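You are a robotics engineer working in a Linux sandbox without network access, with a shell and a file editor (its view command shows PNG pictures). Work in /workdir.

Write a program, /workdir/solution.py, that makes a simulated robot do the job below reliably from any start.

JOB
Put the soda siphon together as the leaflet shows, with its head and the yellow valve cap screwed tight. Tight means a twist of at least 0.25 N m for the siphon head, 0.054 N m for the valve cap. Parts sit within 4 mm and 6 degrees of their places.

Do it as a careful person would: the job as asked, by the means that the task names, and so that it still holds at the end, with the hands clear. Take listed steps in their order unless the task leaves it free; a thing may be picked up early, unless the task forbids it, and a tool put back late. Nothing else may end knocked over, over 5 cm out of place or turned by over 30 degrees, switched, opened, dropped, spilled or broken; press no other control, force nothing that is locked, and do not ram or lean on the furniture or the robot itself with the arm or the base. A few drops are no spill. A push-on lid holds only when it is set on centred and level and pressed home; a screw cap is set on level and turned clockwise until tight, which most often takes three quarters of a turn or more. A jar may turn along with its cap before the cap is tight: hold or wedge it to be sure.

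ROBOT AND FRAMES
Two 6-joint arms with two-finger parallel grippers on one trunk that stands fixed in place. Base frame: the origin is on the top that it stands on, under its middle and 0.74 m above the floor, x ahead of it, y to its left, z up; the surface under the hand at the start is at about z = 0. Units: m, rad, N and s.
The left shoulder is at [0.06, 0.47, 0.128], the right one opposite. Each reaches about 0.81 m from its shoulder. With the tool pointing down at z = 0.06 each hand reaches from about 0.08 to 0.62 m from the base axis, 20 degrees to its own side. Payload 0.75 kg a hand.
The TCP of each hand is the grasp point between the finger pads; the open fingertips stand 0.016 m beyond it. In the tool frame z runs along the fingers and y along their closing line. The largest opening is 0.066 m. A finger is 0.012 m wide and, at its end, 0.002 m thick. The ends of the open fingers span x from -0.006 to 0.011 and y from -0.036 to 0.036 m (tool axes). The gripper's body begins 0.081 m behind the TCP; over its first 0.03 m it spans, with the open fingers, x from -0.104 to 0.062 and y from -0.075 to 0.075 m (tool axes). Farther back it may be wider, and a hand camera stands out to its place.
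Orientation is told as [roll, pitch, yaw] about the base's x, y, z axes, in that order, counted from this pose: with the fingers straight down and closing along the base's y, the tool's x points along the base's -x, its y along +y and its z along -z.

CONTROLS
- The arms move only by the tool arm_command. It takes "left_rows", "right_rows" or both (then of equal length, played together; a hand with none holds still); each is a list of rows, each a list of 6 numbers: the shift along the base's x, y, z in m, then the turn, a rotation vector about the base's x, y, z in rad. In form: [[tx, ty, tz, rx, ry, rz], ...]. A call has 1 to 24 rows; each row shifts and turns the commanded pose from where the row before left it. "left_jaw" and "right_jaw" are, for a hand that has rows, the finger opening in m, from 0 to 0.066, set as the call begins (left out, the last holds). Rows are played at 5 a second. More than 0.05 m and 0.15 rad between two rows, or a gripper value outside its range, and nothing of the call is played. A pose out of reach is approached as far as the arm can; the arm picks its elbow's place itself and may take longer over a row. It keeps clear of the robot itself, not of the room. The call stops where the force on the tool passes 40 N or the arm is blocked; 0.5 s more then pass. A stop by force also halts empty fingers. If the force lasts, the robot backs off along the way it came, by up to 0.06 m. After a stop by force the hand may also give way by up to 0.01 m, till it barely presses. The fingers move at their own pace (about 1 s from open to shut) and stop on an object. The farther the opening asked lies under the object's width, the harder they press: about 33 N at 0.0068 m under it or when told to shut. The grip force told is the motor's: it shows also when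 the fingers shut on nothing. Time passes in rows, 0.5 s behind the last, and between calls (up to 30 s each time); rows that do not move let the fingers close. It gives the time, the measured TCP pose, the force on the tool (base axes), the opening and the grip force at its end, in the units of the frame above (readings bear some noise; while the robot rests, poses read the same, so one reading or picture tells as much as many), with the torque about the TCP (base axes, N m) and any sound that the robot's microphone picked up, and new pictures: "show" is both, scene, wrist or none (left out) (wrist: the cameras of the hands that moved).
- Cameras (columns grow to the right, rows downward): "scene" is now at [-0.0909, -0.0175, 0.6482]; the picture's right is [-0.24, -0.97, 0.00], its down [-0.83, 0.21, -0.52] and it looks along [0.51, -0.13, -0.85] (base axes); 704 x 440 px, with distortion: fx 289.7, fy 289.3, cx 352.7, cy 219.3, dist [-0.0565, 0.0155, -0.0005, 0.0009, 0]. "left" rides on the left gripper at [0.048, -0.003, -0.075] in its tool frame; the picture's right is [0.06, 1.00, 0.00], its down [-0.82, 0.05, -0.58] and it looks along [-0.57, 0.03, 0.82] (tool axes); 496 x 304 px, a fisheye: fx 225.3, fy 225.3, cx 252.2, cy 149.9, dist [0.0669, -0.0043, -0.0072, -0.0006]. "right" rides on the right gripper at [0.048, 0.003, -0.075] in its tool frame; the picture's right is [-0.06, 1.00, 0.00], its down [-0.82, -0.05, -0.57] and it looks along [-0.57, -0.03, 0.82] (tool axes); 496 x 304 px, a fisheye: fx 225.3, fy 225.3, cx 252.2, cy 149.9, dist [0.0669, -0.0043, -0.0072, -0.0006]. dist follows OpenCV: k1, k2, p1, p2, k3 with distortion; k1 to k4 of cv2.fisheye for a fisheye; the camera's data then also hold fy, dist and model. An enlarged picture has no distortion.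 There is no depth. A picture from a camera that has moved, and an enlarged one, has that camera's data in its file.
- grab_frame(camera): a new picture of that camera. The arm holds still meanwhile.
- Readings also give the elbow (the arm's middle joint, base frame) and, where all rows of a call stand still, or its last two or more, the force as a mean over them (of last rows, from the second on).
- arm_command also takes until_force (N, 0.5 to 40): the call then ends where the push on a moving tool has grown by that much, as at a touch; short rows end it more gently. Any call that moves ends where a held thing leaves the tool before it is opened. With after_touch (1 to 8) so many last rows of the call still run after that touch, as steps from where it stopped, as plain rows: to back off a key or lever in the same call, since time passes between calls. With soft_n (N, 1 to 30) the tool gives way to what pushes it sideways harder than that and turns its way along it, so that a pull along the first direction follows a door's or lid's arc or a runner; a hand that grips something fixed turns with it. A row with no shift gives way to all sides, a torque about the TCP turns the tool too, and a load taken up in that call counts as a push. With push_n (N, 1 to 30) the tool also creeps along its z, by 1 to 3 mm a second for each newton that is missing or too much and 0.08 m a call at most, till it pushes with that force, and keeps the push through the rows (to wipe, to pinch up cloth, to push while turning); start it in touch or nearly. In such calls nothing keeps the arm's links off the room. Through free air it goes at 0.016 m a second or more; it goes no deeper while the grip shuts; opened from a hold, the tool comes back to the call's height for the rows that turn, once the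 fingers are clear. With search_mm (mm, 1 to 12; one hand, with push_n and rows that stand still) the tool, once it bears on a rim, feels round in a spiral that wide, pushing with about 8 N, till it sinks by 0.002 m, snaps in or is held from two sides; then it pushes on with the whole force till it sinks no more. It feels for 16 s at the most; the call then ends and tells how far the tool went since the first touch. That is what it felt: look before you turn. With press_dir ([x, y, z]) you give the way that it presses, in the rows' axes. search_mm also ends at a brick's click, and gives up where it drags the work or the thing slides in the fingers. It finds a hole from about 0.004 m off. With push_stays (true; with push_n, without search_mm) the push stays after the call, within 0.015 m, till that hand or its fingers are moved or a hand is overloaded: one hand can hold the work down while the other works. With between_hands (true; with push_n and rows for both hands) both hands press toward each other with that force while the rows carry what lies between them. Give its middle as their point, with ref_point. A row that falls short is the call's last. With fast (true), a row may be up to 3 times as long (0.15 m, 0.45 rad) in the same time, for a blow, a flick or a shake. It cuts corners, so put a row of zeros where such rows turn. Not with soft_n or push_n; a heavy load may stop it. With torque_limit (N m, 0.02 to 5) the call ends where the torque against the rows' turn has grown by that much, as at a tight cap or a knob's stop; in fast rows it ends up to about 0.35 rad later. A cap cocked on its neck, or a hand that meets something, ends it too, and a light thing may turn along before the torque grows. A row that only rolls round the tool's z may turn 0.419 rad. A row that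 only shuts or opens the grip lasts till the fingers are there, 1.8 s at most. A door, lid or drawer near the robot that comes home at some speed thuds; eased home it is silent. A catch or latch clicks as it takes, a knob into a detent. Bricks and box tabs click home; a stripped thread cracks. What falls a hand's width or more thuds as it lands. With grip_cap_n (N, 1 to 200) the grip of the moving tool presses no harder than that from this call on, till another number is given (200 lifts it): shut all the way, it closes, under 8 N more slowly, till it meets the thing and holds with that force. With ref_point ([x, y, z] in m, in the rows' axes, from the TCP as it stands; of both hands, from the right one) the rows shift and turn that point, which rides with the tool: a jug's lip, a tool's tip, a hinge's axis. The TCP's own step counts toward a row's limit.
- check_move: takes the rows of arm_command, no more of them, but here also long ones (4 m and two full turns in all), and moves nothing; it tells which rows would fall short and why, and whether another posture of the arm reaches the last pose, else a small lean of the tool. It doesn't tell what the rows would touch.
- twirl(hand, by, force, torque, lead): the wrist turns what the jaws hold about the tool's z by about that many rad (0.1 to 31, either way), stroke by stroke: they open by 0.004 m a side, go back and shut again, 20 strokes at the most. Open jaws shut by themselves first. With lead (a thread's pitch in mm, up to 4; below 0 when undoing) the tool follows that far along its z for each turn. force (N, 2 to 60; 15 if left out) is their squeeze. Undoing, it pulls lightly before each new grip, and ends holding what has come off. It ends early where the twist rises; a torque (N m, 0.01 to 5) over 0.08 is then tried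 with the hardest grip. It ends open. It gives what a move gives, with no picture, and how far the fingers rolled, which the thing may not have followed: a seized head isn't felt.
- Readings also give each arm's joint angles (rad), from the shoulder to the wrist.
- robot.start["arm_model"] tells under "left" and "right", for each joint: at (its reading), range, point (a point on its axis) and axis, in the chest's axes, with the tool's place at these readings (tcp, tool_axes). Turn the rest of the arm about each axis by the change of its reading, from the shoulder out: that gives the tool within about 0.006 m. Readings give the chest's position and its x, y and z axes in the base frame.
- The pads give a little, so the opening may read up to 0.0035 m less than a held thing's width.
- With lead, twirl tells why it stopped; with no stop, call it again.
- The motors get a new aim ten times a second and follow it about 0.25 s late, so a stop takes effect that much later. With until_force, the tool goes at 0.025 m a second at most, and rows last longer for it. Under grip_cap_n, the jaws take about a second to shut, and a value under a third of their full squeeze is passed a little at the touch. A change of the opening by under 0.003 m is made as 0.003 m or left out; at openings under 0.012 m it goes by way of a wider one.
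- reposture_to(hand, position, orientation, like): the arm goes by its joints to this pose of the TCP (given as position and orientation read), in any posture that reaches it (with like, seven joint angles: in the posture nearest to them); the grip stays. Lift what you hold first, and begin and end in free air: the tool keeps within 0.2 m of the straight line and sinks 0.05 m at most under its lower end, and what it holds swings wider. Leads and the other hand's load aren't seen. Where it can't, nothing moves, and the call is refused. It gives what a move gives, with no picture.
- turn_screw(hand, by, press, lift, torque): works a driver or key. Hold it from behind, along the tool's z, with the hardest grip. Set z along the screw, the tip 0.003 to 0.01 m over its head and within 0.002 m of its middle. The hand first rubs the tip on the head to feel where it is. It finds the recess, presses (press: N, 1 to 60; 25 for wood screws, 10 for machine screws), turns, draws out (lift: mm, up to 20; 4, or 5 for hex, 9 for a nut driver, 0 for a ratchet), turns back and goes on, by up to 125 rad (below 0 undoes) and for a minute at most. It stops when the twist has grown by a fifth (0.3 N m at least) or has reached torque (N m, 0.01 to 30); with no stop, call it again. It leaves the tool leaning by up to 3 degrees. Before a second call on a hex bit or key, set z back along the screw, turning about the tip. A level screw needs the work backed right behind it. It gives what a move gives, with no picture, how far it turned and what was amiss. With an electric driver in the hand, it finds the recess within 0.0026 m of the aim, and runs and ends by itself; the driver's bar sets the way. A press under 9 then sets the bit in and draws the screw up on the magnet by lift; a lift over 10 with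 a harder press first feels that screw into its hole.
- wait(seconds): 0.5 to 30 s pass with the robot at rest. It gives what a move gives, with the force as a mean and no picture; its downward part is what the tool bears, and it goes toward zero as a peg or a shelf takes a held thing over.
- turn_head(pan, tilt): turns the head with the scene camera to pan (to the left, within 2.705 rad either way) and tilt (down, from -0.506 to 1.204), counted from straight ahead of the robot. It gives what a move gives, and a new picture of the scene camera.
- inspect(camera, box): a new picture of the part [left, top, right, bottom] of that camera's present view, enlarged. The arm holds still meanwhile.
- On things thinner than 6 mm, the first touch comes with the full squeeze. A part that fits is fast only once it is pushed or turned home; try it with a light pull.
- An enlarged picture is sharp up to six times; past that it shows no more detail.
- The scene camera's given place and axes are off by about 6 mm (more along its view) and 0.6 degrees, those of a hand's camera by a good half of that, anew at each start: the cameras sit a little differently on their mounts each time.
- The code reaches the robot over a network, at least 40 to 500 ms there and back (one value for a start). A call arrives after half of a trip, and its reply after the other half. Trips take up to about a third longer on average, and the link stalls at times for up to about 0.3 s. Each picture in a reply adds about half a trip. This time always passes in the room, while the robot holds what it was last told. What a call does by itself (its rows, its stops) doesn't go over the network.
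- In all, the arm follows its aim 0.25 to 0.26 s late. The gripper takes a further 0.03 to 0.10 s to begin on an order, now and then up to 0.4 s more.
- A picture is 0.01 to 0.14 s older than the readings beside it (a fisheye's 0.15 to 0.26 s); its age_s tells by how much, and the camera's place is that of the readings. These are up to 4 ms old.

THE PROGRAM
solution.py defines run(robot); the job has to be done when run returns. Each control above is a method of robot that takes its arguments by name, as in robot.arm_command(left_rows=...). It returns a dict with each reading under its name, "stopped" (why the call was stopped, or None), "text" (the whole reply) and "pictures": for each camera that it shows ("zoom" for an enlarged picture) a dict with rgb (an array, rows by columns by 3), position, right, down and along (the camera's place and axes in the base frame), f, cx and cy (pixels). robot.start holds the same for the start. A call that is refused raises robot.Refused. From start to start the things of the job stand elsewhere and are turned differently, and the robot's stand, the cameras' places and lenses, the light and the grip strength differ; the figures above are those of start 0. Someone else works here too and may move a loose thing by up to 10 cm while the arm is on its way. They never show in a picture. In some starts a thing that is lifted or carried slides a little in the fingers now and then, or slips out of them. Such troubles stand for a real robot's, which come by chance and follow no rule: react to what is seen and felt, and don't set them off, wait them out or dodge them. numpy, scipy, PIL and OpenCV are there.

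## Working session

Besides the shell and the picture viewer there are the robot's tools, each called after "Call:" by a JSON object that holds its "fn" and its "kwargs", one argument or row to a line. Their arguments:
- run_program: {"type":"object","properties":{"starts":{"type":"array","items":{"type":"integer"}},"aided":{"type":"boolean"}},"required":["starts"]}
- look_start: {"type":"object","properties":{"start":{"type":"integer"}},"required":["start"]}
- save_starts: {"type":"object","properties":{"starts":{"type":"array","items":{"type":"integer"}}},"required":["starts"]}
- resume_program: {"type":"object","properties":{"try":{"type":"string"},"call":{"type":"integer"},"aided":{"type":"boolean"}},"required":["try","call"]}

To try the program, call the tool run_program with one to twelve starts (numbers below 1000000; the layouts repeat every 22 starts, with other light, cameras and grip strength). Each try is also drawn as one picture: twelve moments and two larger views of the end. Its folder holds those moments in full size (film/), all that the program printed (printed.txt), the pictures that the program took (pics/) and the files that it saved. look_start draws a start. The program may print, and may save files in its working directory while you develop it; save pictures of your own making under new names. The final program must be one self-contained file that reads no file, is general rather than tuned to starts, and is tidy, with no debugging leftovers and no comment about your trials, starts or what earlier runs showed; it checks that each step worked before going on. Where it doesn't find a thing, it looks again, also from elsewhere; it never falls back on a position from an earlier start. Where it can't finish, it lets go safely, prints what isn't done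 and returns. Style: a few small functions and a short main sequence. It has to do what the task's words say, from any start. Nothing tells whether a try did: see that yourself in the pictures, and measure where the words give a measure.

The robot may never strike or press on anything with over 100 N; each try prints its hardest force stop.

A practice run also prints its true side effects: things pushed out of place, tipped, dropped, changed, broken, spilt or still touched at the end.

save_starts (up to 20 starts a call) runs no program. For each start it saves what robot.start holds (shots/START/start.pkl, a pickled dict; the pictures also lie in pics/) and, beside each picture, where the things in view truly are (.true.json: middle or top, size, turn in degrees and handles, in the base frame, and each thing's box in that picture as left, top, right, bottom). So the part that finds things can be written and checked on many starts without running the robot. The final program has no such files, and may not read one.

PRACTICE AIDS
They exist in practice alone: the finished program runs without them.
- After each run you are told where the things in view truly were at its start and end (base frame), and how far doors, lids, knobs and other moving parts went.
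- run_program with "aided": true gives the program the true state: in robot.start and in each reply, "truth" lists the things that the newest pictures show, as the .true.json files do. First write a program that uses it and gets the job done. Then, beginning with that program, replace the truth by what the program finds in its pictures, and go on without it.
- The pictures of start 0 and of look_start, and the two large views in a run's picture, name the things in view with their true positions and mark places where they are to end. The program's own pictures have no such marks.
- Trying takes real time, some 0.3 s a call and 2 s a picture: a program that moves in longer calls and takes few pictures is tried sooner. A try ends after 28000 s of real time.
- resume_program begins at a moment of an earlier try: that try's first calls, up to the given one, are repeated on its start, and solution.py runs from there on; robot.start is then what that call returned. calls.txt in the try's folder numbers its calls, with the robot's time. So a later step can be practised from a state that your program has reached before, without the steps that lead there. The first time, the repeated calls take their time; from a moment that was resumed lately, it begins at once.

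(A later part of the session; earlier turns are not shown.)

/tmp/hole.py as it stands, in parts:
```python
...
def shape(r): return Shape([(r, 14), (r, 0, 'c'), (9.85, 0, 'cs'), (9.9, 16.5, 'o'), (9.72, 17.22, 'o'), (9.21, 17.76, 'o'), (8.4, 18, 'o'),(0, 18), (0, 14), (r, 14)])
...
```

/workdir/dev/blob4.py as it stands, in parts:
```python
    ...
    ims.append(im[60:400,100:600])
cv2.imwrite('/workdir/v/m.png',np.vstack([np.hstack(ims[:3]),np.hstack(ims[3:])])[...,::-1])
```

Call:
{"fn": "run_program", "kwargs": {
  "starts": [830,831,832,833,834,835,836,837,838,839,840,841]
}}

```text
start 830: the program ran to its end; ended at 1321 s after 734 calls; force stops 0; side effects: none; picture: runs/042_start830/film.png
truly, at the start (base frame, m): siphon bottle middle [0.132, -0.056, 0.111], turned -75.0 degrees; neck sleeve middle [0.045, 0.24, 0.034], turned -74.0 degrees; sealing ring middle [0.064, 0.172, 0.035], turned -74.0 degrees; riser tube middle [0.083, 0.105, 0.108], turned -74.0 degrees; siphon head middle [0.101, -0.232, 0.036], turned -90.0 degrees; valve cap middle [0.167, -0.288, 0.009], turned -71.0 degrees; leaflet middle [0.369, -0.426, 0.133], turned -95.0 degrees
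truly, at the end (base frame, m): siphon bottle middle [0.132, -0.056, 0.111], turned -94.0 degrees; neck sleeve middle [0.132, -0.057, 0.2], turned -155.0 degrees; sealing ring middle [0.132, -0.056, 0.228], turned -45.0 degrees; riser tube middle [0.131, -0.056, 0.147], turned -7.0 degrees; siphon head middle [0.134, -0.056, 0.241], turned 110.0 degrees; valve cap middle [0.132, -0.056, 0.275], turned 63.0 degrees; leaflet middle [0.369, -0.426, 0.133], turned -95.0 degrees; drying block middle [0.064, 0.172, 0.017], turned -74.0 degrees

start 831: the program ran to its end; ended at 1166 s after 742 calls; force stops 0; side effects: none; picture: runs/042_start831/film.png
truly, at the start (base frame, m): siphon bottle middle [0.175, -0.082, 0.111], turned -68.0 degrees; neck sleeve middle [0.18, 0.2, 0.034], turned -123.0 degrees; sealing ring middle [0.142, 0.141, 0.035], turned -123.0 degrees; riser tube middle [0.105, 0.082, 0.108], turned -123.0 degrees; siphon head middle [0.122, -0.254, 0.036], turned -51.0 degrees; valve cap middle [0.002, -0.32, 0.009], turned -56.0 degrees; leaflet middle [0.317, -0.394, 0.133], turned -87.0 degrees
truly, at the end (base frame, m): siphon bottle middle [0.173, -0.082, 0.111], turned -74.0 degrees; neck sleeve middle [0.173, -0.081, 0.2], turned -11.0 degrees; sealing ring middle [0.173, -0.081, 0.228], turned -18.0 degrees; siphon head middle [0.172, -0.083, 0.241], turned -30.0 degrees; valve cap middle [0.173, -0.082, 0.275], turned 51.0 degrees; leaflet middle [0.317, -0.394, 0.133], turned -87.0 degrees; drying block middle [0.142, 0.141, 0.017], turned -122.0 degrees
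Setback: the siphon head is not where it was seen.

start 832: the program ran to its end; ended at 1515 s after 827 calls; force stops 0; side effects: none; picture: runs/042_start832/film.png
truly, at the start (base frame, m): siphon bottle middle [0.172, -0.06, 0.111], turned -90.0 degrees; neck sleeve middle [0.241, 0.256, 0.034], turned -84.0 degrees; sealing ring middle [0.249, 0.186, 0.035], turned -84.0 degrees; riser tube middle [0.256, 0.116, 0.108], turned -84.0 degrees; siphon head middle [0.078, -0.185, 0.036], turned -80.0 degrees; valve cap middle [0.155, -0.383, 0.009], turned -83.0 degrees; leaflet middle [0.359, -0.438, 0.133], turned -104.0 degrees; drying block middle [0.249, 0.186, 0.017], turned -84.0 degrees
truly, at the end (base frame, m): siphon bottle middle [0.173, -0.057, 0.111], turned -101.0 degrees; neck sleeve middle [0.173, -0.058, 0.2], turned -39.0 degrees; sealing ring middle [0.172, -0.058, 0.228], turned -26.0 degrees; riser tube middle [0.172, -0.058, 0.147], turned -20.0 degrees; siphon head middle [0.172, -0.058, 0.241], turned -52.0 degrees; valve cap middle [0.173, -0.057, 0.275], turned 67.0 degrees; leaflet middle [0.359, -0.438, 0.133], turned -104.0 degrees; drying block middle [0.249, 0.186, 0.017], turned -84.0 degrees
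Setback: the valve cap has to be taken anew.

start 833: the program ran to its end; ended at 1442 s after 793 calls; force stops 0; side effects: none; picture: runs/042_start833/film.png
truly, at the start (base frame, m): siphon bottle middle [0.164, -0.066, 0.111], turned -103.0 degrees; neck sleeve middle [0.205, 0.242, 0.034], turned -75.0 degrees; sealing ring middle [0.224, 0.174, 0.035], turned -75.0 degrees; riser tube middle [0.242, 0.107, 0.108], turned -75.0 degrees; siphon head middle [0.194, -0.217, 0.036], turned -32.0 degrees; valve cap middle [0.105, -0.276, 0.009], turned -91.0 degrees; drying block middle [0.224, 0.174, 0.017], turned -75.0 degrees; leaflet middle [0.4, -0.414, 0.133], turned -102.0 degrees
truly, at the end (base frame, m): siphon bottle middle [0.162, -0.064, 0.111], turned -106.0 degrees; neck sleeve middle [0.162, -0.065, 0.2], turned -16.0 degrees; sealing ring middle [0.163, -0.065, 0.228], turned -17.0 degrees; riser tube middle [0.163, -0.064, 0.147], turned -27.0 degrees; siphon head middle [0.162, -0.066, 0.241], turned -22.0 degrees; valve cap middle [0.162, -0.064, 0.275], turned 40.0 degrees; leaflet middle [0.4, -0.414, 0.133], turned -102.0 degrees; drying block middle [0.224, 0.174, 0.017], turned -75.0 degrees
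Setback: the right arm was stopped (stopped in row 24 (right hand): the held thing left the tool; the commanded pose is now the measured one).
Setback: the siphon head is not where it was seen.

start 834: the program ran to its end; ended at 1383 s after 781 calls; force stops 0; side effects: none; picture: runs/042_start834/film.png
truly, at the start (base frame, m): siphon bottle middle [0.173, -0.117, 0.111], turned -77.0 degrees; neck sleeve middle [0.176, 0.264, 0.034], turned -57.0 degrees; sealing ring middle [0.215, 0.205, 0.035], turned -57.0 degrees; riser tube middle [0.253, 0.146, 0.108], turned -57.0 degrees; siphon head middle [0.152, -0.244, 0.036], turned -80.0 degrees; valve cap middle [0.007, -0.28, 0.009], turned -57.0 degrees; leaflet middle [0.364, -0.376, 0.133], turned -91.0 degrees; drying block middle [0.215, 0.205, 0.017], turned -57.0 degrees
truly, at the end (base frame, m): siphon bottle middle [0.181, -0.096, 0.111], turned -92.0 degrees; neck sleeve middle [0.181, -0.096, 0.2], turned -179.0 degrees; sealing ring middle [0.182, -0.097, 0.228], turned -35.0 degrees; riser tube middle [0.182, -0.097, 0.147], turned -33.0 degrees; siphon head middle [0.18, -0.096, 0.241], turned -72.0 degrees; valve cap middle [0.181, -0.096, 0.275], turned 111.0 degrees; leaflet middle [0.364, -0.376, 0.133], turned -91.0 degrees; drying block middle [0.214, 0.205, 0.017], turned -57.0 degrees

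start 835: the program ran to its end; ended at 1241 s after 803 calls; force stops 0; side effects: none; picture: runs/042_start835/film.png
truly, at the start (base frame, m): siphon bottle middle [0.134, 0.002, 0.111], turned -110.0 degrees; neck sleeve middle [0.076, 0.261, 0.034], turned -61.0 degrees; sealing ring middle [0.109, 0.199, 0.035], turned -61.0 degrees; riser tube middle [0.143, 0.138, 0.108], turned -61.0 degrees; siphon head middle [0.088, -0.197, 0.036], turned -41.0 degrees; valve cap middle [0.011, -0.287, 0.009], turned -129.0 degrees; drying block middle [0.109, 0.199, 0.017], turned -61.0 degrees; leaflet middle [0.401, -0.361, 0.133], turned -87.0 degrees
truly, at the end (base frame, m): siphon bottle middle [0.133, -0.058, 0.111], turned -135.0 degrees; neck sleeve middle [0.133, -0.057, 0.2], turned -84.0 degrees; sealing ring middle [0.132, -0.057, 0.228], turned -86.0 degrees; riser tube middle [0.133, -0.057, 0.147], turned -89.0 degrees; siphon head middle [0.133, -0.056, 0.241], turned 172.0 degrees; valve cap middle [0.133, -0.058, 0.275], turned 90.0 degrees; leaflet middle [0.401, -0.361, 0.133], turned -87.0 degrees; drying block middle [0.109, 0.199, 0.017], turned -61.0 degrees

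start 836: the program ran to its end; ended at 1275 s after 760 calls; force stops 0; side effects: none; picture: runs/042_start836/film.png
truly, at the start (base frame, m): siphon bottle middle [0.185, -0.083, 0.111], turned -69.0 degrees; neck sleeve middle [0.155, 0.218, 0.034], turned -103.0 degrees; sealing ring middle [0.139, 0.149, 0.035], turned -103.0 degrees; riser tube middle [0.123, 0.081, 0.108], turned -103.0 degrees; siphon head middle [0.176, -0.263, 0.036], turned -95.0 degrees; valve cap middle [0.053, -0.272, 0.009], turned -116.0 degrees; leaflet middle [0.414, -0.355, 0.133], turned -83.0 degrees
truly, at the end (base frame, m): siphon bottle middle [0.185, -0.079, 0.111], turned -66.0 degrees; neck sleeve middle [0.185, -0.079, 0.2], turned -7.0 degrees; sealing ring middle [0.185, -0.078, 0.228], turned -8.0 degrees; riser tube middle [0.185, -0.078, 0.147], turned -28.0 degrees; siphon head middle [0.183, -0.079, 0.241], turned -100.0 degrees; valve cap middle [0.185, -0.079, 0.275], turned -14.0 degrees; leaflet middle [0.414, -0.355, 0.133], turned -83.0 degrees; drying block middle [0.14, 0.149, 0.017], turned -104.0 degrees

start 837: the program ran to its end; ended at 1129 s after 726 calls; force stops 0; side effects: none; picture: runs/042_start837/film.png
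truly, at the start (base frame, m): siphon bottle middle [0.185, -0.062, 0.111], turned -73.0 degrees; neck sleeve middle [0.275, 0.202, 0.034], turned -108.0 degrees; sealing ring middle [0.253, 0.136, 0.035], turned -108.0 degrees; riser tube middle [0.231, 0.069, 0.108], turned -108.0 degrees; siphon head middle [0.033, -0.127, 0.036], turned -62.0 degrees; valve cap middle [0.144, -0.235, 0.009], turned -66.0 degrees; drying block middle [0.253, 0.136, 0.017], turned -108.0 degrees; leaflet middle [0.374, -0.405, 0.133], turned -70.0 degrees
truly, at the end (base frame, m): siphon bottle middle [0.181, -0.058, 0.111], turned -83.0 degrees; neck sleeve middle [0.18, -0.058, 0.2], turned -17.0 degrees; sealing ring middle [0.18, -0.058, 0.228], turned -25.0 degrees; riser tube middle [0.18, -0.057, 0.147], turned -69.0 degrees; siphon head middle [0.179, -0.059, 0.241], turned -61.0 degrees; valve cap middle [0.181, -0.058, 0.275], turned -18.0 degrees; leaflet middle [0.374, -0.405, 0.133], turned -70.0 degrees; drying block middle [0.253, 0.136, 0.017], turned -108.0 degrees

start 838: the program ran to its end; ended at 1305 s after 805 calls; force stops 0; side effects: none; picture: runs/042_start838/film.png
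truly, at the start (base frame, m): siphon bottle middle [0.155, -0.049, 0.111], turned -59.0 degrees; neck sleeve middle [0.254, 0.256, 0.034], turned -123.0 degrees; sealing ring middle [0.216, 0.197, 0.035], turned -123.0 degrees; riser tube middle [0.178, 0.138, 0.108], turned -123.0 degrees; siphon head middle [0.152, -0.272, 0.036], turned -101.0 degrees; valve cap middle [0.121, -0.339, 0.009], turned -64.0 degrees; leaflet middle [0.404, -0.397, 0.133], turned -111.0 degrees; drying block middle [0.216, 0.197, 0.017], turned -123.0 degrees
truly, at the end (base frame, m): siphon bottle middle [0.156, -0.047, 0.111], turned -66.0 degrees; neck sleeve middle [0.156, -0.047, 0.199], turned -15.0 degrees; sealing ring middle [0.156, -0.047, 0.228], turned -22.0 degrees; riser tube middle [0.157, -0.047, 0.147], turned -52.0 degrees; siphon head middle [0.156, -0.049, 0.241], turned -6.0 degrees; valve cap middle [0.156, -0.047, 0.275], turned -54.0 degrees; leaflet middle [0.404, -0.397, 0.133], turned -111.0 degrees; drying block middle [0.216, 0.197, 0.017], turned -123.0 degrees
Setback: the valve cap has to be taken anew.

start 839: the program ran to its end; ended at 1346 s after 725 calls; force stops 0; side effects: none; picture: runs/042_start839/film.png
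truly, at the start (base frame, m): siphon bottle middle [0.163, -0.055, 0.111], turned -79.0 degrees; neck sleeve middle [0.212, 0.254, 0.034], turned -98.0 degrees; sealing ring middle [0.202, 0.185, 0.035], turned -98.0 degrees; riser tube middle [0.192, 0.116, 0.108], turned -98.0 degrees; siphon head middle [0.164, -0.209, 0.036], turned -104.0 degrees; valve cap middle [0.19, -0.327, 0.009], turned -119.0 degrees; drying block middle [0.202, 0.185, 0.017], turned -98.0 degrees; leaflet middle [0.378, -0.386, 0.133], turned -99.0 degrees
truly, at the end (base frame, m): siphon bottle middle [0.161, -0.055, 0.111], turned -82.0 degrees; neck sleeve middle [0.161, -0.055, 0.2], turned -15.0 degrees; sealing ring middle [0.161, -0.054, 0.228], turned -157.0 degrees; riser tube middle [0.161, -0.054, 0.147], turned -29.0 degrees; siphon head middle [0.162, -0.054, 0.241], turned 146.0 degrees; valve cap middle [0.161, -0.055, 0.275], turned -55.0 degrees; leaflet middle [0.378, -0.386, 0.133], turned -99.0 degrees; drying block middle [0.201, 0.185, 0.017], turned -98.0 degrees

start 840: the program ran to its end; ended at 1480 s after 901 calls; force stops 0; side effects: none; picture: runs/042_start840/film.png
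truly, at the start (base frame, m): siphon bottle middle [0.141, -0.037, 0.111], turned -110.0 degrees; neck sleeve middle [0.162, 0.261, 0.034], turned -73.0 degrees; sealing ring middle [0.182, 0.194, 0.035], turned -73.0 degrees; riser tube middle [0.203, 0.127, 0.108], turned -73.0 degrees; siphon head middle [0.123, -0.144, 0.036], turned -84.0 degrees; valve cap middle [0.017, -0.304, 0.009], turned -53.0 degrees; drying block middle [0.182, 0.194, 0.017], turned -73.0 degrees; leaflet middle [0.414, -0.347, 0.133], turned -71.0 degrees
truly, at the end (base frame, m): siphon bottle middle [0.156, -0.055, 0.111], turned -130.0 degrees; neck sleeve middle [0.157, -0.055, 0.2], turned -60.0 degrees; sealing ring middle [0.158, -0.055, 0.228], turned -63.0 degrees; riser tube middle [0.157, -0.055, 0.147], turned -11.0 degrees; siphon head middle [0.155, -0.056, 0.241], turned -40.0 degrees; valve cap middle [0.156, -0.055, 0.275], turned 61.0 degrees; leaflet middle [0.414, -0.347, 0.133], turned -71.0 degrees; drying block middle [0.182, 0.194, 0.017], turned -73.0 degrees

start 841: the program ran to its end; ended at 1621 s after 919 calls; force stops 0; side effects: none; picture: runs/042_start841/film.png
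truly, at the start (base frame, m): siphon bottle middle [0.198, -0.095, 0.111], turned -124.0 degrees; neck sleeve middle [0.135, 0.242, 0.034], turned -94.0 degrees; sealing ring middle [0.13, 0.172, 0.035], turned -94.0 degrees; riser tube middle [0.126, 0.102, 0.108], turned -94.0 degrees; siphon head middle [0.027, -0.153, 0.036], turned -83.0 degrees; valve cap middle [0.185, -0.261, 0.009], turned -126.0 degrees; leaflet middle [0.41, -0.347, 0.133], turned -86.0 degrees; drying block middle [0.13, 0.172, 0.017], turned -94.0 degrees
truly, at the end (base frame, m): siphon bottle middle [0.197, -0.097, 0.111], turned -125.0 degrees; neck sleeve middle [0.197, -0.096, 0.199], turned -5.0 degrees; sealing ring middle [0.197, -0.096, 0.228], turned -12.0 degrees; riser tube middle [0.197, -0.097, 0.147], turned -22.0 degrees; siphon head middle [0.196, -0.099, 0.241], turned -11.0 degrees; valve cap middle [0.197, -0.097, 0.275], turned -66.0 degrees; leaflet middle [0.41, -0.347, 0.133], turned -86.0 degrees; drying block middle [0.13, 0.172, 0.017], turned -94.0 degrees
Setback: the siphon head is not where it was seen.
Setback: the siphon head has to be taken anew.
```

```bash
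cd /workdir; cmp solution.py src_042/solution_clean.py && echo "solution.py = clean 042"; cat runs/042_start833/printed.txt | cut -c1-150
```

```text
solution.py = clean 042
Setback: the right arm was stopped (stopped in row 24 (right hand): the held thing left the tool; the commanded pose is now the measured one).
Setback: the siphon head is not where it was seen.
```

View /workdir/runs/042_start833/film.png

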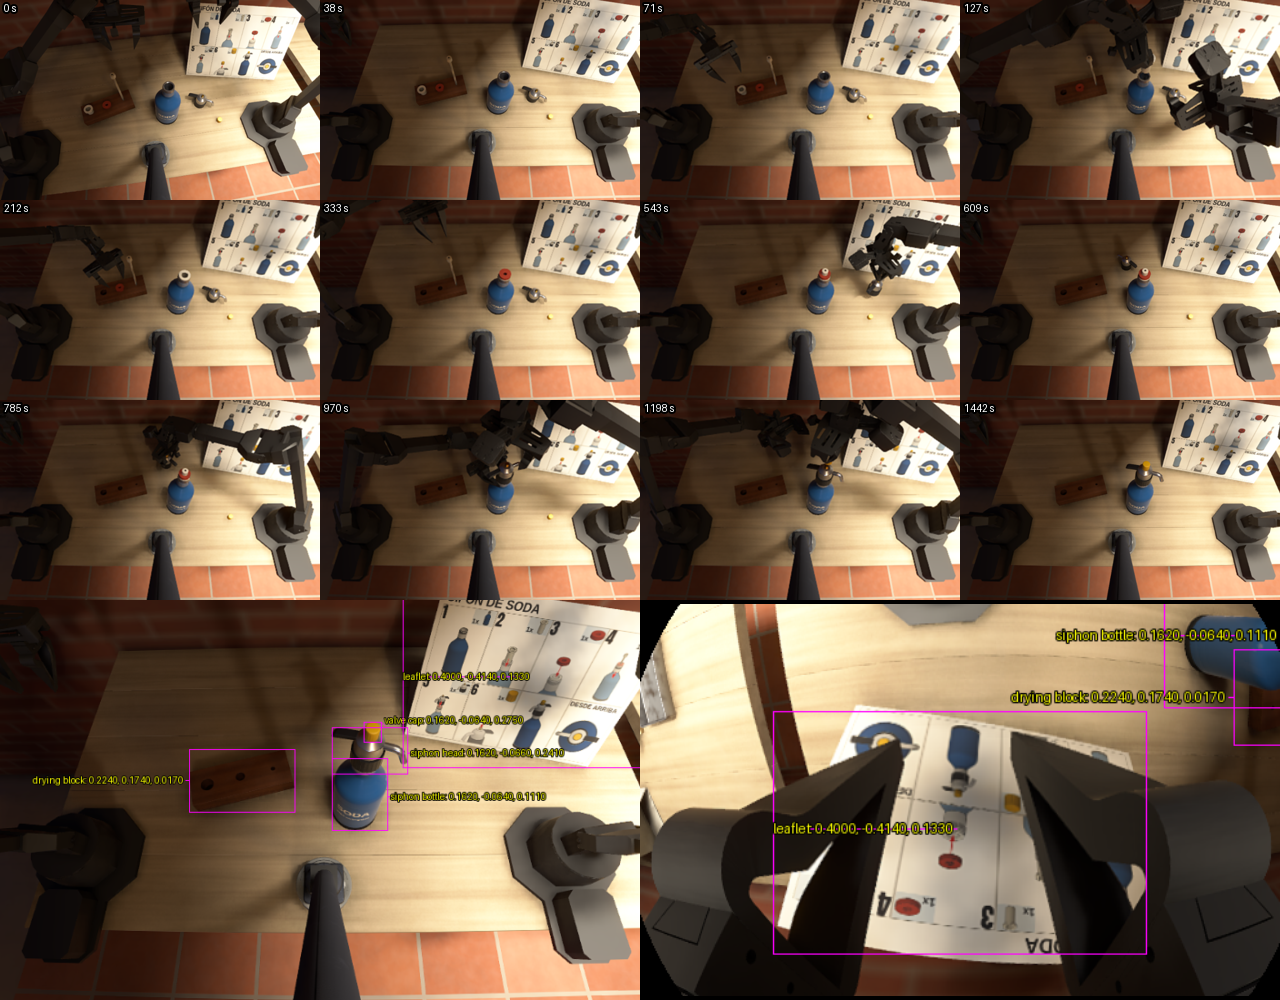

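View /workdir/runs/042_start831/film.png

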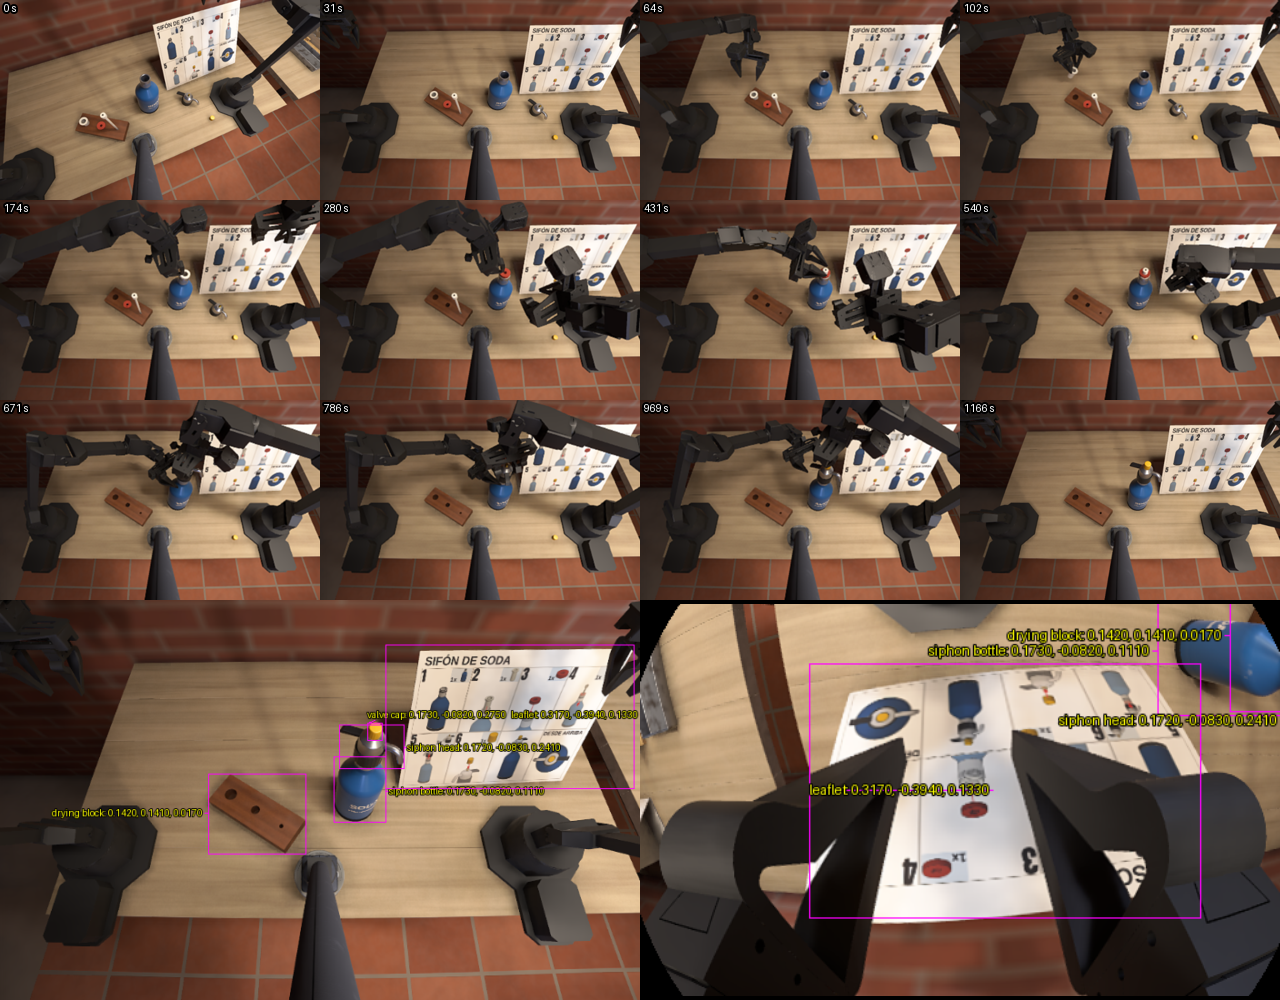

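Call:
{"fn": "run_program", "kwargs": {
  "starts": [842,843,844,845,846,847,848,849,850,851]
}}

```text
start 842: the program ran to its end; ended at 1207 s after 733 calls; force stops 0; side effects: none; picture: runs/043_start842/film.png
truly, at the start (base frame, m): siphon bottle middle [0.178, -0.054, 0.111], turned -76.0 degrees; neck sleeve middle [0.145, 0.258, 0.034], turned -60.0 degrees; sealing ring middle [0.181, 0.198, 0.035], turned -60.0 degrees; riser tube middle [0.216, 0.138, 0.108], turned -60.0 degrees; siphon head middle [0.147, -0.192, 0.036], turned -67.0 degrees; valve cap middle [0.051, -0.318, 0.009], turned -54.0 degrees; leaflet middle [0.405, -0.352, 0.133], turned -87.0 degrees; drying block middle [0.181, 0.198, 0.017], turned -60.0 degrees
truly, at the end (base frame, m): siphon bottle middle [0.177, -0.055, 0.111], turned -80.0 degrees; neck sleeve middle [0.177, -0.055, 0.2], turned -149.0 degrees; sealing ring middle [0.176, -0.055, 0.228], turned -146.0 degrees; riser tube middle [0.176, -0.055, 0.147], turned -134.0 degrees; siphon head middle [0.178, -0.054, 0.241], turned 133.0 degrees; valve cap middle [0.177, -0.055, 0.275], turned 80.0 degrees; leaflet middle [0.405, -0.352, 0.133], turned -87.0 degrees; drying block middle [0.181, 0.198, 0.017], turned -60.0 degrees

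start 843: the program ran to its end; ended at 1476 s after 799 calls; force stops 0; side effects: none; picture: runs/043_start843/film.png
truly, at the start (base frame, m): siphon bottle middle [0.121, -0.024, 0.111], turned -115.0 degrees; neck sleeve middle [0.026, 0.245, 0.034], turned -99.0 degrees; sealing ring middle [0.015, 0.176, 0.035], turned -99.0 degrees; riser tube middle [0.004, 0.107, 0.108], turned -99.0 degrees; siphon head middle [0.076, -0.207, 0.036], turned -100.0 degrees; valve cap middle [0.086, -0.272, 0.009], turned -117.0 degrees; leaflet middle [0.395, -0.38, 0.133], turned -76.0 degrees; drying block middle [0.015, 0.176, 0.017], turned -99.0 degrees
truly, at the end (base frame, m): siphon bottle middle [0.133, -0.054, 0.111], turned -119.0 degrees; neck sleeve middle [0.134, -0.054, 0.2], turned -114.0 degrees; sealing ring middle [0.135, -0.054, 0.228], turned -109.0 degrees; siphon head middle [0.132, -0.055, 0.241], turned -45.0 degrees; valve cap middle [0.133, -0.054, 0.275], turned -97.0 degrees; leaflet middle [0.395, -0.38, 0.133], turned -76.0 degrees

start 844: the program ran to its end; ended at 1194 s after 715 calls; force stops 0; side effects: none; picture: runs/043_start844/film.png
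truly, at the start (base frame, m): siphon bottle middle [0.122, -0.07, 0.111], turned -63.0 degrees; neck sleeve middle [0.183, 0.194, 0.034], turned -113.0 degrees; sealing ring middle [0.156, 0.13, 0.035], turned -113.0 degrees; riser tube middle [0.128, 0.066, 0.108], turned -113.0 degrees; siphon head middle [0.031, -0.217, 0.036], turned -61.0 degrees; valve cap middle [-0.013, -0.309, 0.009], turned -82.0 degrees; leaflet middle [0.322, -0.354, 0.133], turned -85.0 degrees
truly, at the end (base frame, m): siphon bottle middle [0.122, -0.069, 0.111], turned -76.0 degrees; neck sleeve middle [0.121, -0.069, 0.2], turned -25.0 degrees; siphon head middle [0.121, -0.07, 0.241], turned -38.0 degrees; valve cap middle [0.122, -0.069, 0.275], turned 3.0 degrees; leaflet middle [0.322, -0.354, 0.133], turned -85.0 degrees; drying block middle [0.155, 0.13, 0.017], turned -113.0 degrees

start 845: the program ran to its end; ended at 1384 s after 735 calls; force stops 0; side effects: none; picture: runs/043_start845/film.png
truly, at the start (base frame, m): siphon bottle middle [0.165, -0.108, 0.111], turned -108.0 degrees; neck sleeve middle [0.248, 0.162, 0.034], turned -102.0 degrees; sealing ring middle [0.233, 0.093, 0.035], turned -102.0 degrees; riser tube middle [0.218, 0.025, 0.108], turned -102.0 degrees; siphon head middle [0.138, -0.254, 0.036], turned -87.0 degrees; valve cap middle [0.073, -0.32, 0.009], turned -97.0 degrees; leaflet middle [0.389, -0.307, 0.133], turned -91.0 degrees
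truly, at the end (base frame, m): siphon bottle middle [0.165, -0.104, 0.111], turned -117.0 degrees; neck sleeve middle [0.165, -0.105, 0.2], turned -21.0 degrees; siphon head middle [0.163, -0.105, 0.241], turned -60.0 degrees; valve cap middle [0.165, -0.104, 0.275], turned 64.0 degrees; leaflet middle [0.389, -0.307, 0.133], turned -91.0 degrees; drying block middle [0.233, 0.094, 0.017], turned -103.0 degrees

start 846: the program ran to its end; ended at 1419 s after 782 calls; force stops 0; side effects: none; picture: runs/043_start846/film.png
truly, at the start (base frame, m): siphon bottle middle [0.137, -0.098, 0.111], turned -84.0 degrees; neck sleeve middle [0.142, 0.174, 0.034], turned -82.0 degrees; sealing ring middle [0.152, 0.104, 0.035], turned -82.0 degrees; riser tube middle [0.162, 0.035, 0.108], turned -82.0 degrees; siphon head middle [0.021, -0.239, 0.036], turned -62.0 degrees; valve cap middle [0.199, -0.371, 0.009], turned -101.0 degrees; leaflet middle [0.36, -0.336, 0.133], turned -79.0 degrees
truly, at the end (base frame, m): siphon bottle middle [0.133, -0.097, 0.111], turned -96.0 degrees; neck sleeve middle [0.132, -0.097, 0.2], turned -21.0 degrees; sealing ring middle [0.132, -0.097, 0.228], turned -21.0 degrees; riser tube middle [0.132, -0.097, 0.147], turned -31.0 degrees; siphon head middle [0.132, -0.098, 0.241], turned -46.0 degrees; valve cap middle [0.133, -0.097, 0.275], turned -15.0 degrees; leaflet middle [0.36, -0.336, 0.133], turned -79.0 degrees; drying block middle [0.152, 0.105, 0.017], turned -82.0 degrees
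Setback: the valve cap is not where it was seen.
Setback: the hand does not get to the valve cap.

start 847: the program ran to its end; ended at 1112 s after 689 calls; force stops 0; side effects: none; picture: runs/043_start847/film.png
truly, at the start (base frame, m): siphon bottle middle [0.194, -0.068, 0.111], turned -94.0 degrees; neck sleeve middle [0.075, 0.234, 0.034], turned -88.0 degrees; sealing ring middle [0.077, 0.164, 0.035], turned -88.0 degrees; riser tube middle [0.079, 0.095, 0.108], turned -88.0 degrees; siphon head middle [0.132, -0.255, 0.036], turned -63.0 degrees; valve cap middle [0.015, -0.207, 0.009], turned -67.0 degrees; leaflet middle [0.394, -0.335, 0.133], turned -92.0 degrees
truly, at the end (base frame, m): siphon bottle middle [0.189, -0.067, 0.111], turned -106.0 degrees; neck sleeve middle [0.19, -0.067, 0.2], turned -151.0 degrees; sealing ring middle [0.19, -0.066, 0.228], turned -28.0 degrees; riser tube middle [0.189, -0.067, 0.147], turned -6.0 degrees; siphon head middle [0.188, -0.068, 0.241], turned -54.0 degrees; valve cap middle [0.189, -0.067, 0.275], turned -15.0 degrees; leaflet middle [0.394, -0.335, 0.133], turned -92.0 degrees; drying block middle [0.077, 0.165, 0.017], turned -88.0 degrees

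start 848: the program ran to its end; ended at 1196 s after 705 calls; force stops 0; side effects: none; picture: runs/043_start848/film.png
truly, at the start (base frame, m): siphon bottle middle [0.15, -0.047, 0.111], turned -71.0 degrees; neck sleeve middle [0.087, 0.264, 0.034], turned -60.0 degrees; sealing ring middle [0.122, 0.204, 0.035], turned -60.0 degrees; riser tube middle [0.157, 0.143, 0.108], turned -60.0 degrees; siphon head middle [0.08, -0.24, 0.036], turned -61.0 degrees; valve cap middle [-0.03, -0.291, 0.009], turned -69.0 degrees; leaflet middle [0.381, -0.34, 0.133], turned -96.0 degrees; drying block middle [0.122, 0.204, 0.017], turned -60.0 degrees
truly, at the end (base frame, m): siphon bottle middle [0.148, -0.049, 0.111], turned -78.0 degrees; neck sleeve middle [0.148, -0.049, 0.2], turned -125.0 degrees; sealing ring middle [0.148, -0.049, 0.228], turned -114.0 degrees; riser tube middle [0.148, -0.049, 0.147], turned -139.0 degrees; siphon head middle [0.147, -0.05, 0.241], turned -41.0 degrees; valve cap middle [0.148, -0.049, 0.275], turned 85.0 degrees; leaflet middle [0.381, -0.34, 0.133], turned -96.0 degrees; drying block middle [0.122, 0.204, 0.017], turned -60.0 degrees

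start 849: the program ran to its end; ended at 1489 s after 844 calls; force stops 0; side effects: none; picture: runs/043_start849/film.png
truly, at the start (base frame, m): siphon bottle middle [0.204, -0.001, 0.111], turned -122.0 degrees; neck sleeve middle [0.159, 0.25, 0.034], turned -127.0 degrees; sealing ring middle [0.116, 0.195, 0.035], turned -127.0 degrees; riser tube middle [0.074, 0.139, 0.108], turned -127.0 degrees; siphon head middle [0.185, -0.209, 0.036], turned -50.0 degrees; valve cap middle [0.119, -0.331, 0.009], turned -61.0 degrees; drying block middle [0.116, 0.195, 0.017], turned -127.0 degrees; leaflet middle [0.394, -0.349, 0.133], turned -80.0 degrees
truly, at the end (base frame, m): siphon bottle middle [0.183, -0.068, 0.111], turned -138.0 degrees; neck sleeve middle [0.183, -0.068, 0.199], turned -48.0 degrees; sealing ring middle [0.183, -0.067, 0.228], turned -61.0 degrees; riser tube middle [0.183, -0.067, 0.147], turned -124.0 degrees; siphon head middle [0.181, -0.068, 0.241], turned -68.0 degrees; valve cap middle [0.183, -0.068, 0.275], turned 91.0 degrees; leaflet middle [0.394, -0.349, 0.133], turned -80.0 degrees; drying block middle [0.116, 0.195, 0.017], turned -127.0 degrees

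start 850: the program ran to its end; ended at 1614 s after 855 calls; force stops 0; side effects: none; picture: runs/043_start850/film.png
truly, at the start (base frame, m): siphon bottle middle [0.118, -0.08, 0.111], turned -74.0 degrees; neck sleeve middle [0.213, 0.255, 0.034], turned -120.0 degrees; sealing ring middle [0.178, 0.195, 0.035], turned -120.0 degrees; riser tube middle [0.143, 0.134, 0.108], turned -120.0 degrees; siphon head middle [0.102, -0.209, 0.036], turned -97.0 degrees; valve cap middle [0.126, -0.345, 0.009], turned -55.0 degrees; leaflet middle [0.39, -0.359, 0.133], turned -73.0 degrees; drying block middle [0.178, 0.195, 0.017], turned -120.0 degrees
truly, at the end (base frame, m): siphon bottle middle [0.119, -0.064, 0.111], turned -77.0 degrees; neck sleeve middle [0.119, -0.065, 0.2], turned -10.0 degrees; sealing ring middle [0.119, -0.064, 0.228], turned -23.0 degrees; siphon head middle [0.12, -0.065, 0.241], turned 76.0 degrees; valve cap middle [0.119, -0.064, 0.275], turned 100.0 degrees; leaflet middle [0.39, -0.359, 0.133], turned -73.0 degrees; drying block middle [0.178, 0.195, 0.017], turned -120.0 degrees

start 851: the program ran to its end; ended at 1361 s after 874 calls; force stops 0; side effects: none; picture: runs/043_start851/film.png
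truly, at the start (base frame, m): siphon bottle middle [0.151, -0.053, 0.111], turned -114.0 degrees; neck sleeve middle [0.088, 0.228, 0.034], turned -95.0 degrees; sealing ring middle [0.082, 0.158, 0.035], turned -95.0 degrees; riser tube middle [0.077, 0.088, 0.108], turned -95.0 degrees; siphon head middle [0.101, -0.192, 0.036], turned -53.0 degrees; valve cap middle [0.074, -0.293, 0.009], turned -82.0 degrees; leaflet middle [0.362, -0.427, 0.133], turned -72.0 degrees
truly, at the end (base frame, m): siphon bottle middle [0.143, -0.053, 0.111], turned -126.0 degrees; siphon head middle [0.141, -0.053, 0.241], turned -87.0 degrees; valve cap middle [0.143, -0.053, 0.275], turned 36.0 degrees; leaflet middle [0.362, -0.427, 0.133], turned -72.0 degrees; drying block middle [0.083, 0.158, 0.017], turned -95.0 degrees
Setback: the siphon head is not where it was seen.
```

```bash
cd /workdir; cmp solution.py src_042/solution_clean.py && cmp solution.py runs/043_start851/solution.py && echo "solution.py = tested clean build"
python3 - <<'EOF'
import glob,cv2,numpy as np
rows=[]
for k in (843,844,845,850,851):
    fs=sorted(glob.glob(f'/workdir/runs/043_start{k}/film/*.png')); row=[]
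    for f in [fs[i] for i in (5,6,7,8,11)]:
        im=cv2.imread(f); h,w=im.shape[:2]; im=im[int(.15*h):int(.72*h),int(.25*w):int(.75*w)]
        im=cv2.resize((255*(im/255.)**.75).astype(np.uint8),(380,270),interpolation=cv2.INTER_CUBIC)
        cv2.putText(im,f"{k} {f.split('_')[-1][:-4]}",(4,18),0,.6,(0,255,255),2); row.append(im)
    rows.append(np.hstack(row))
cv2.imwrite('/workdir/v/m.png',np.vstack(rows))
EOF
grep -l "Not fitted" runs/042_*/printed.txt runs/043_*/printed.txt
```

```text
solution.py = tested clean build
```

View /workdir/v/m.png

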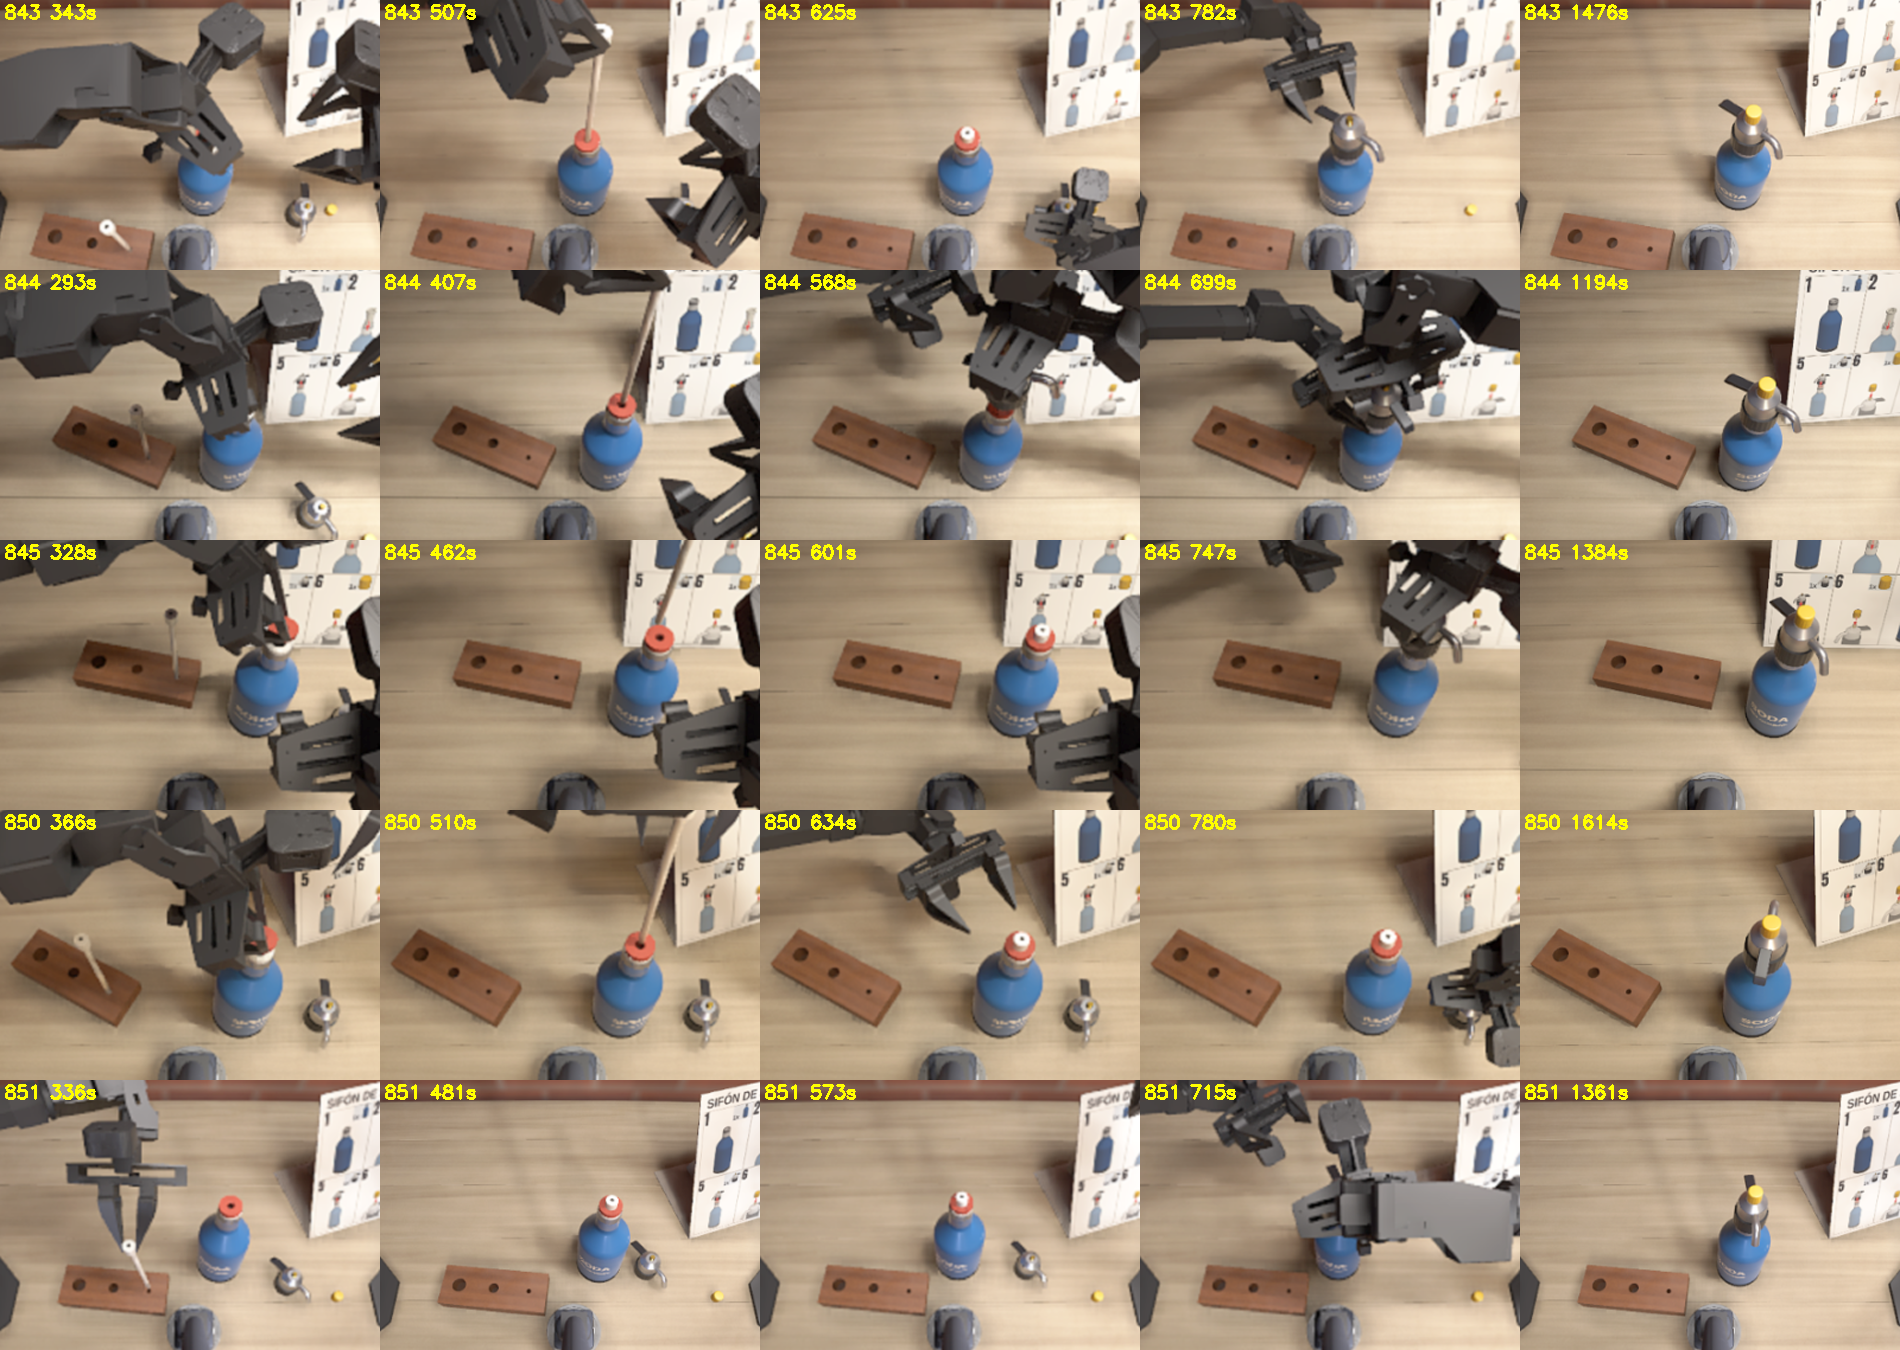

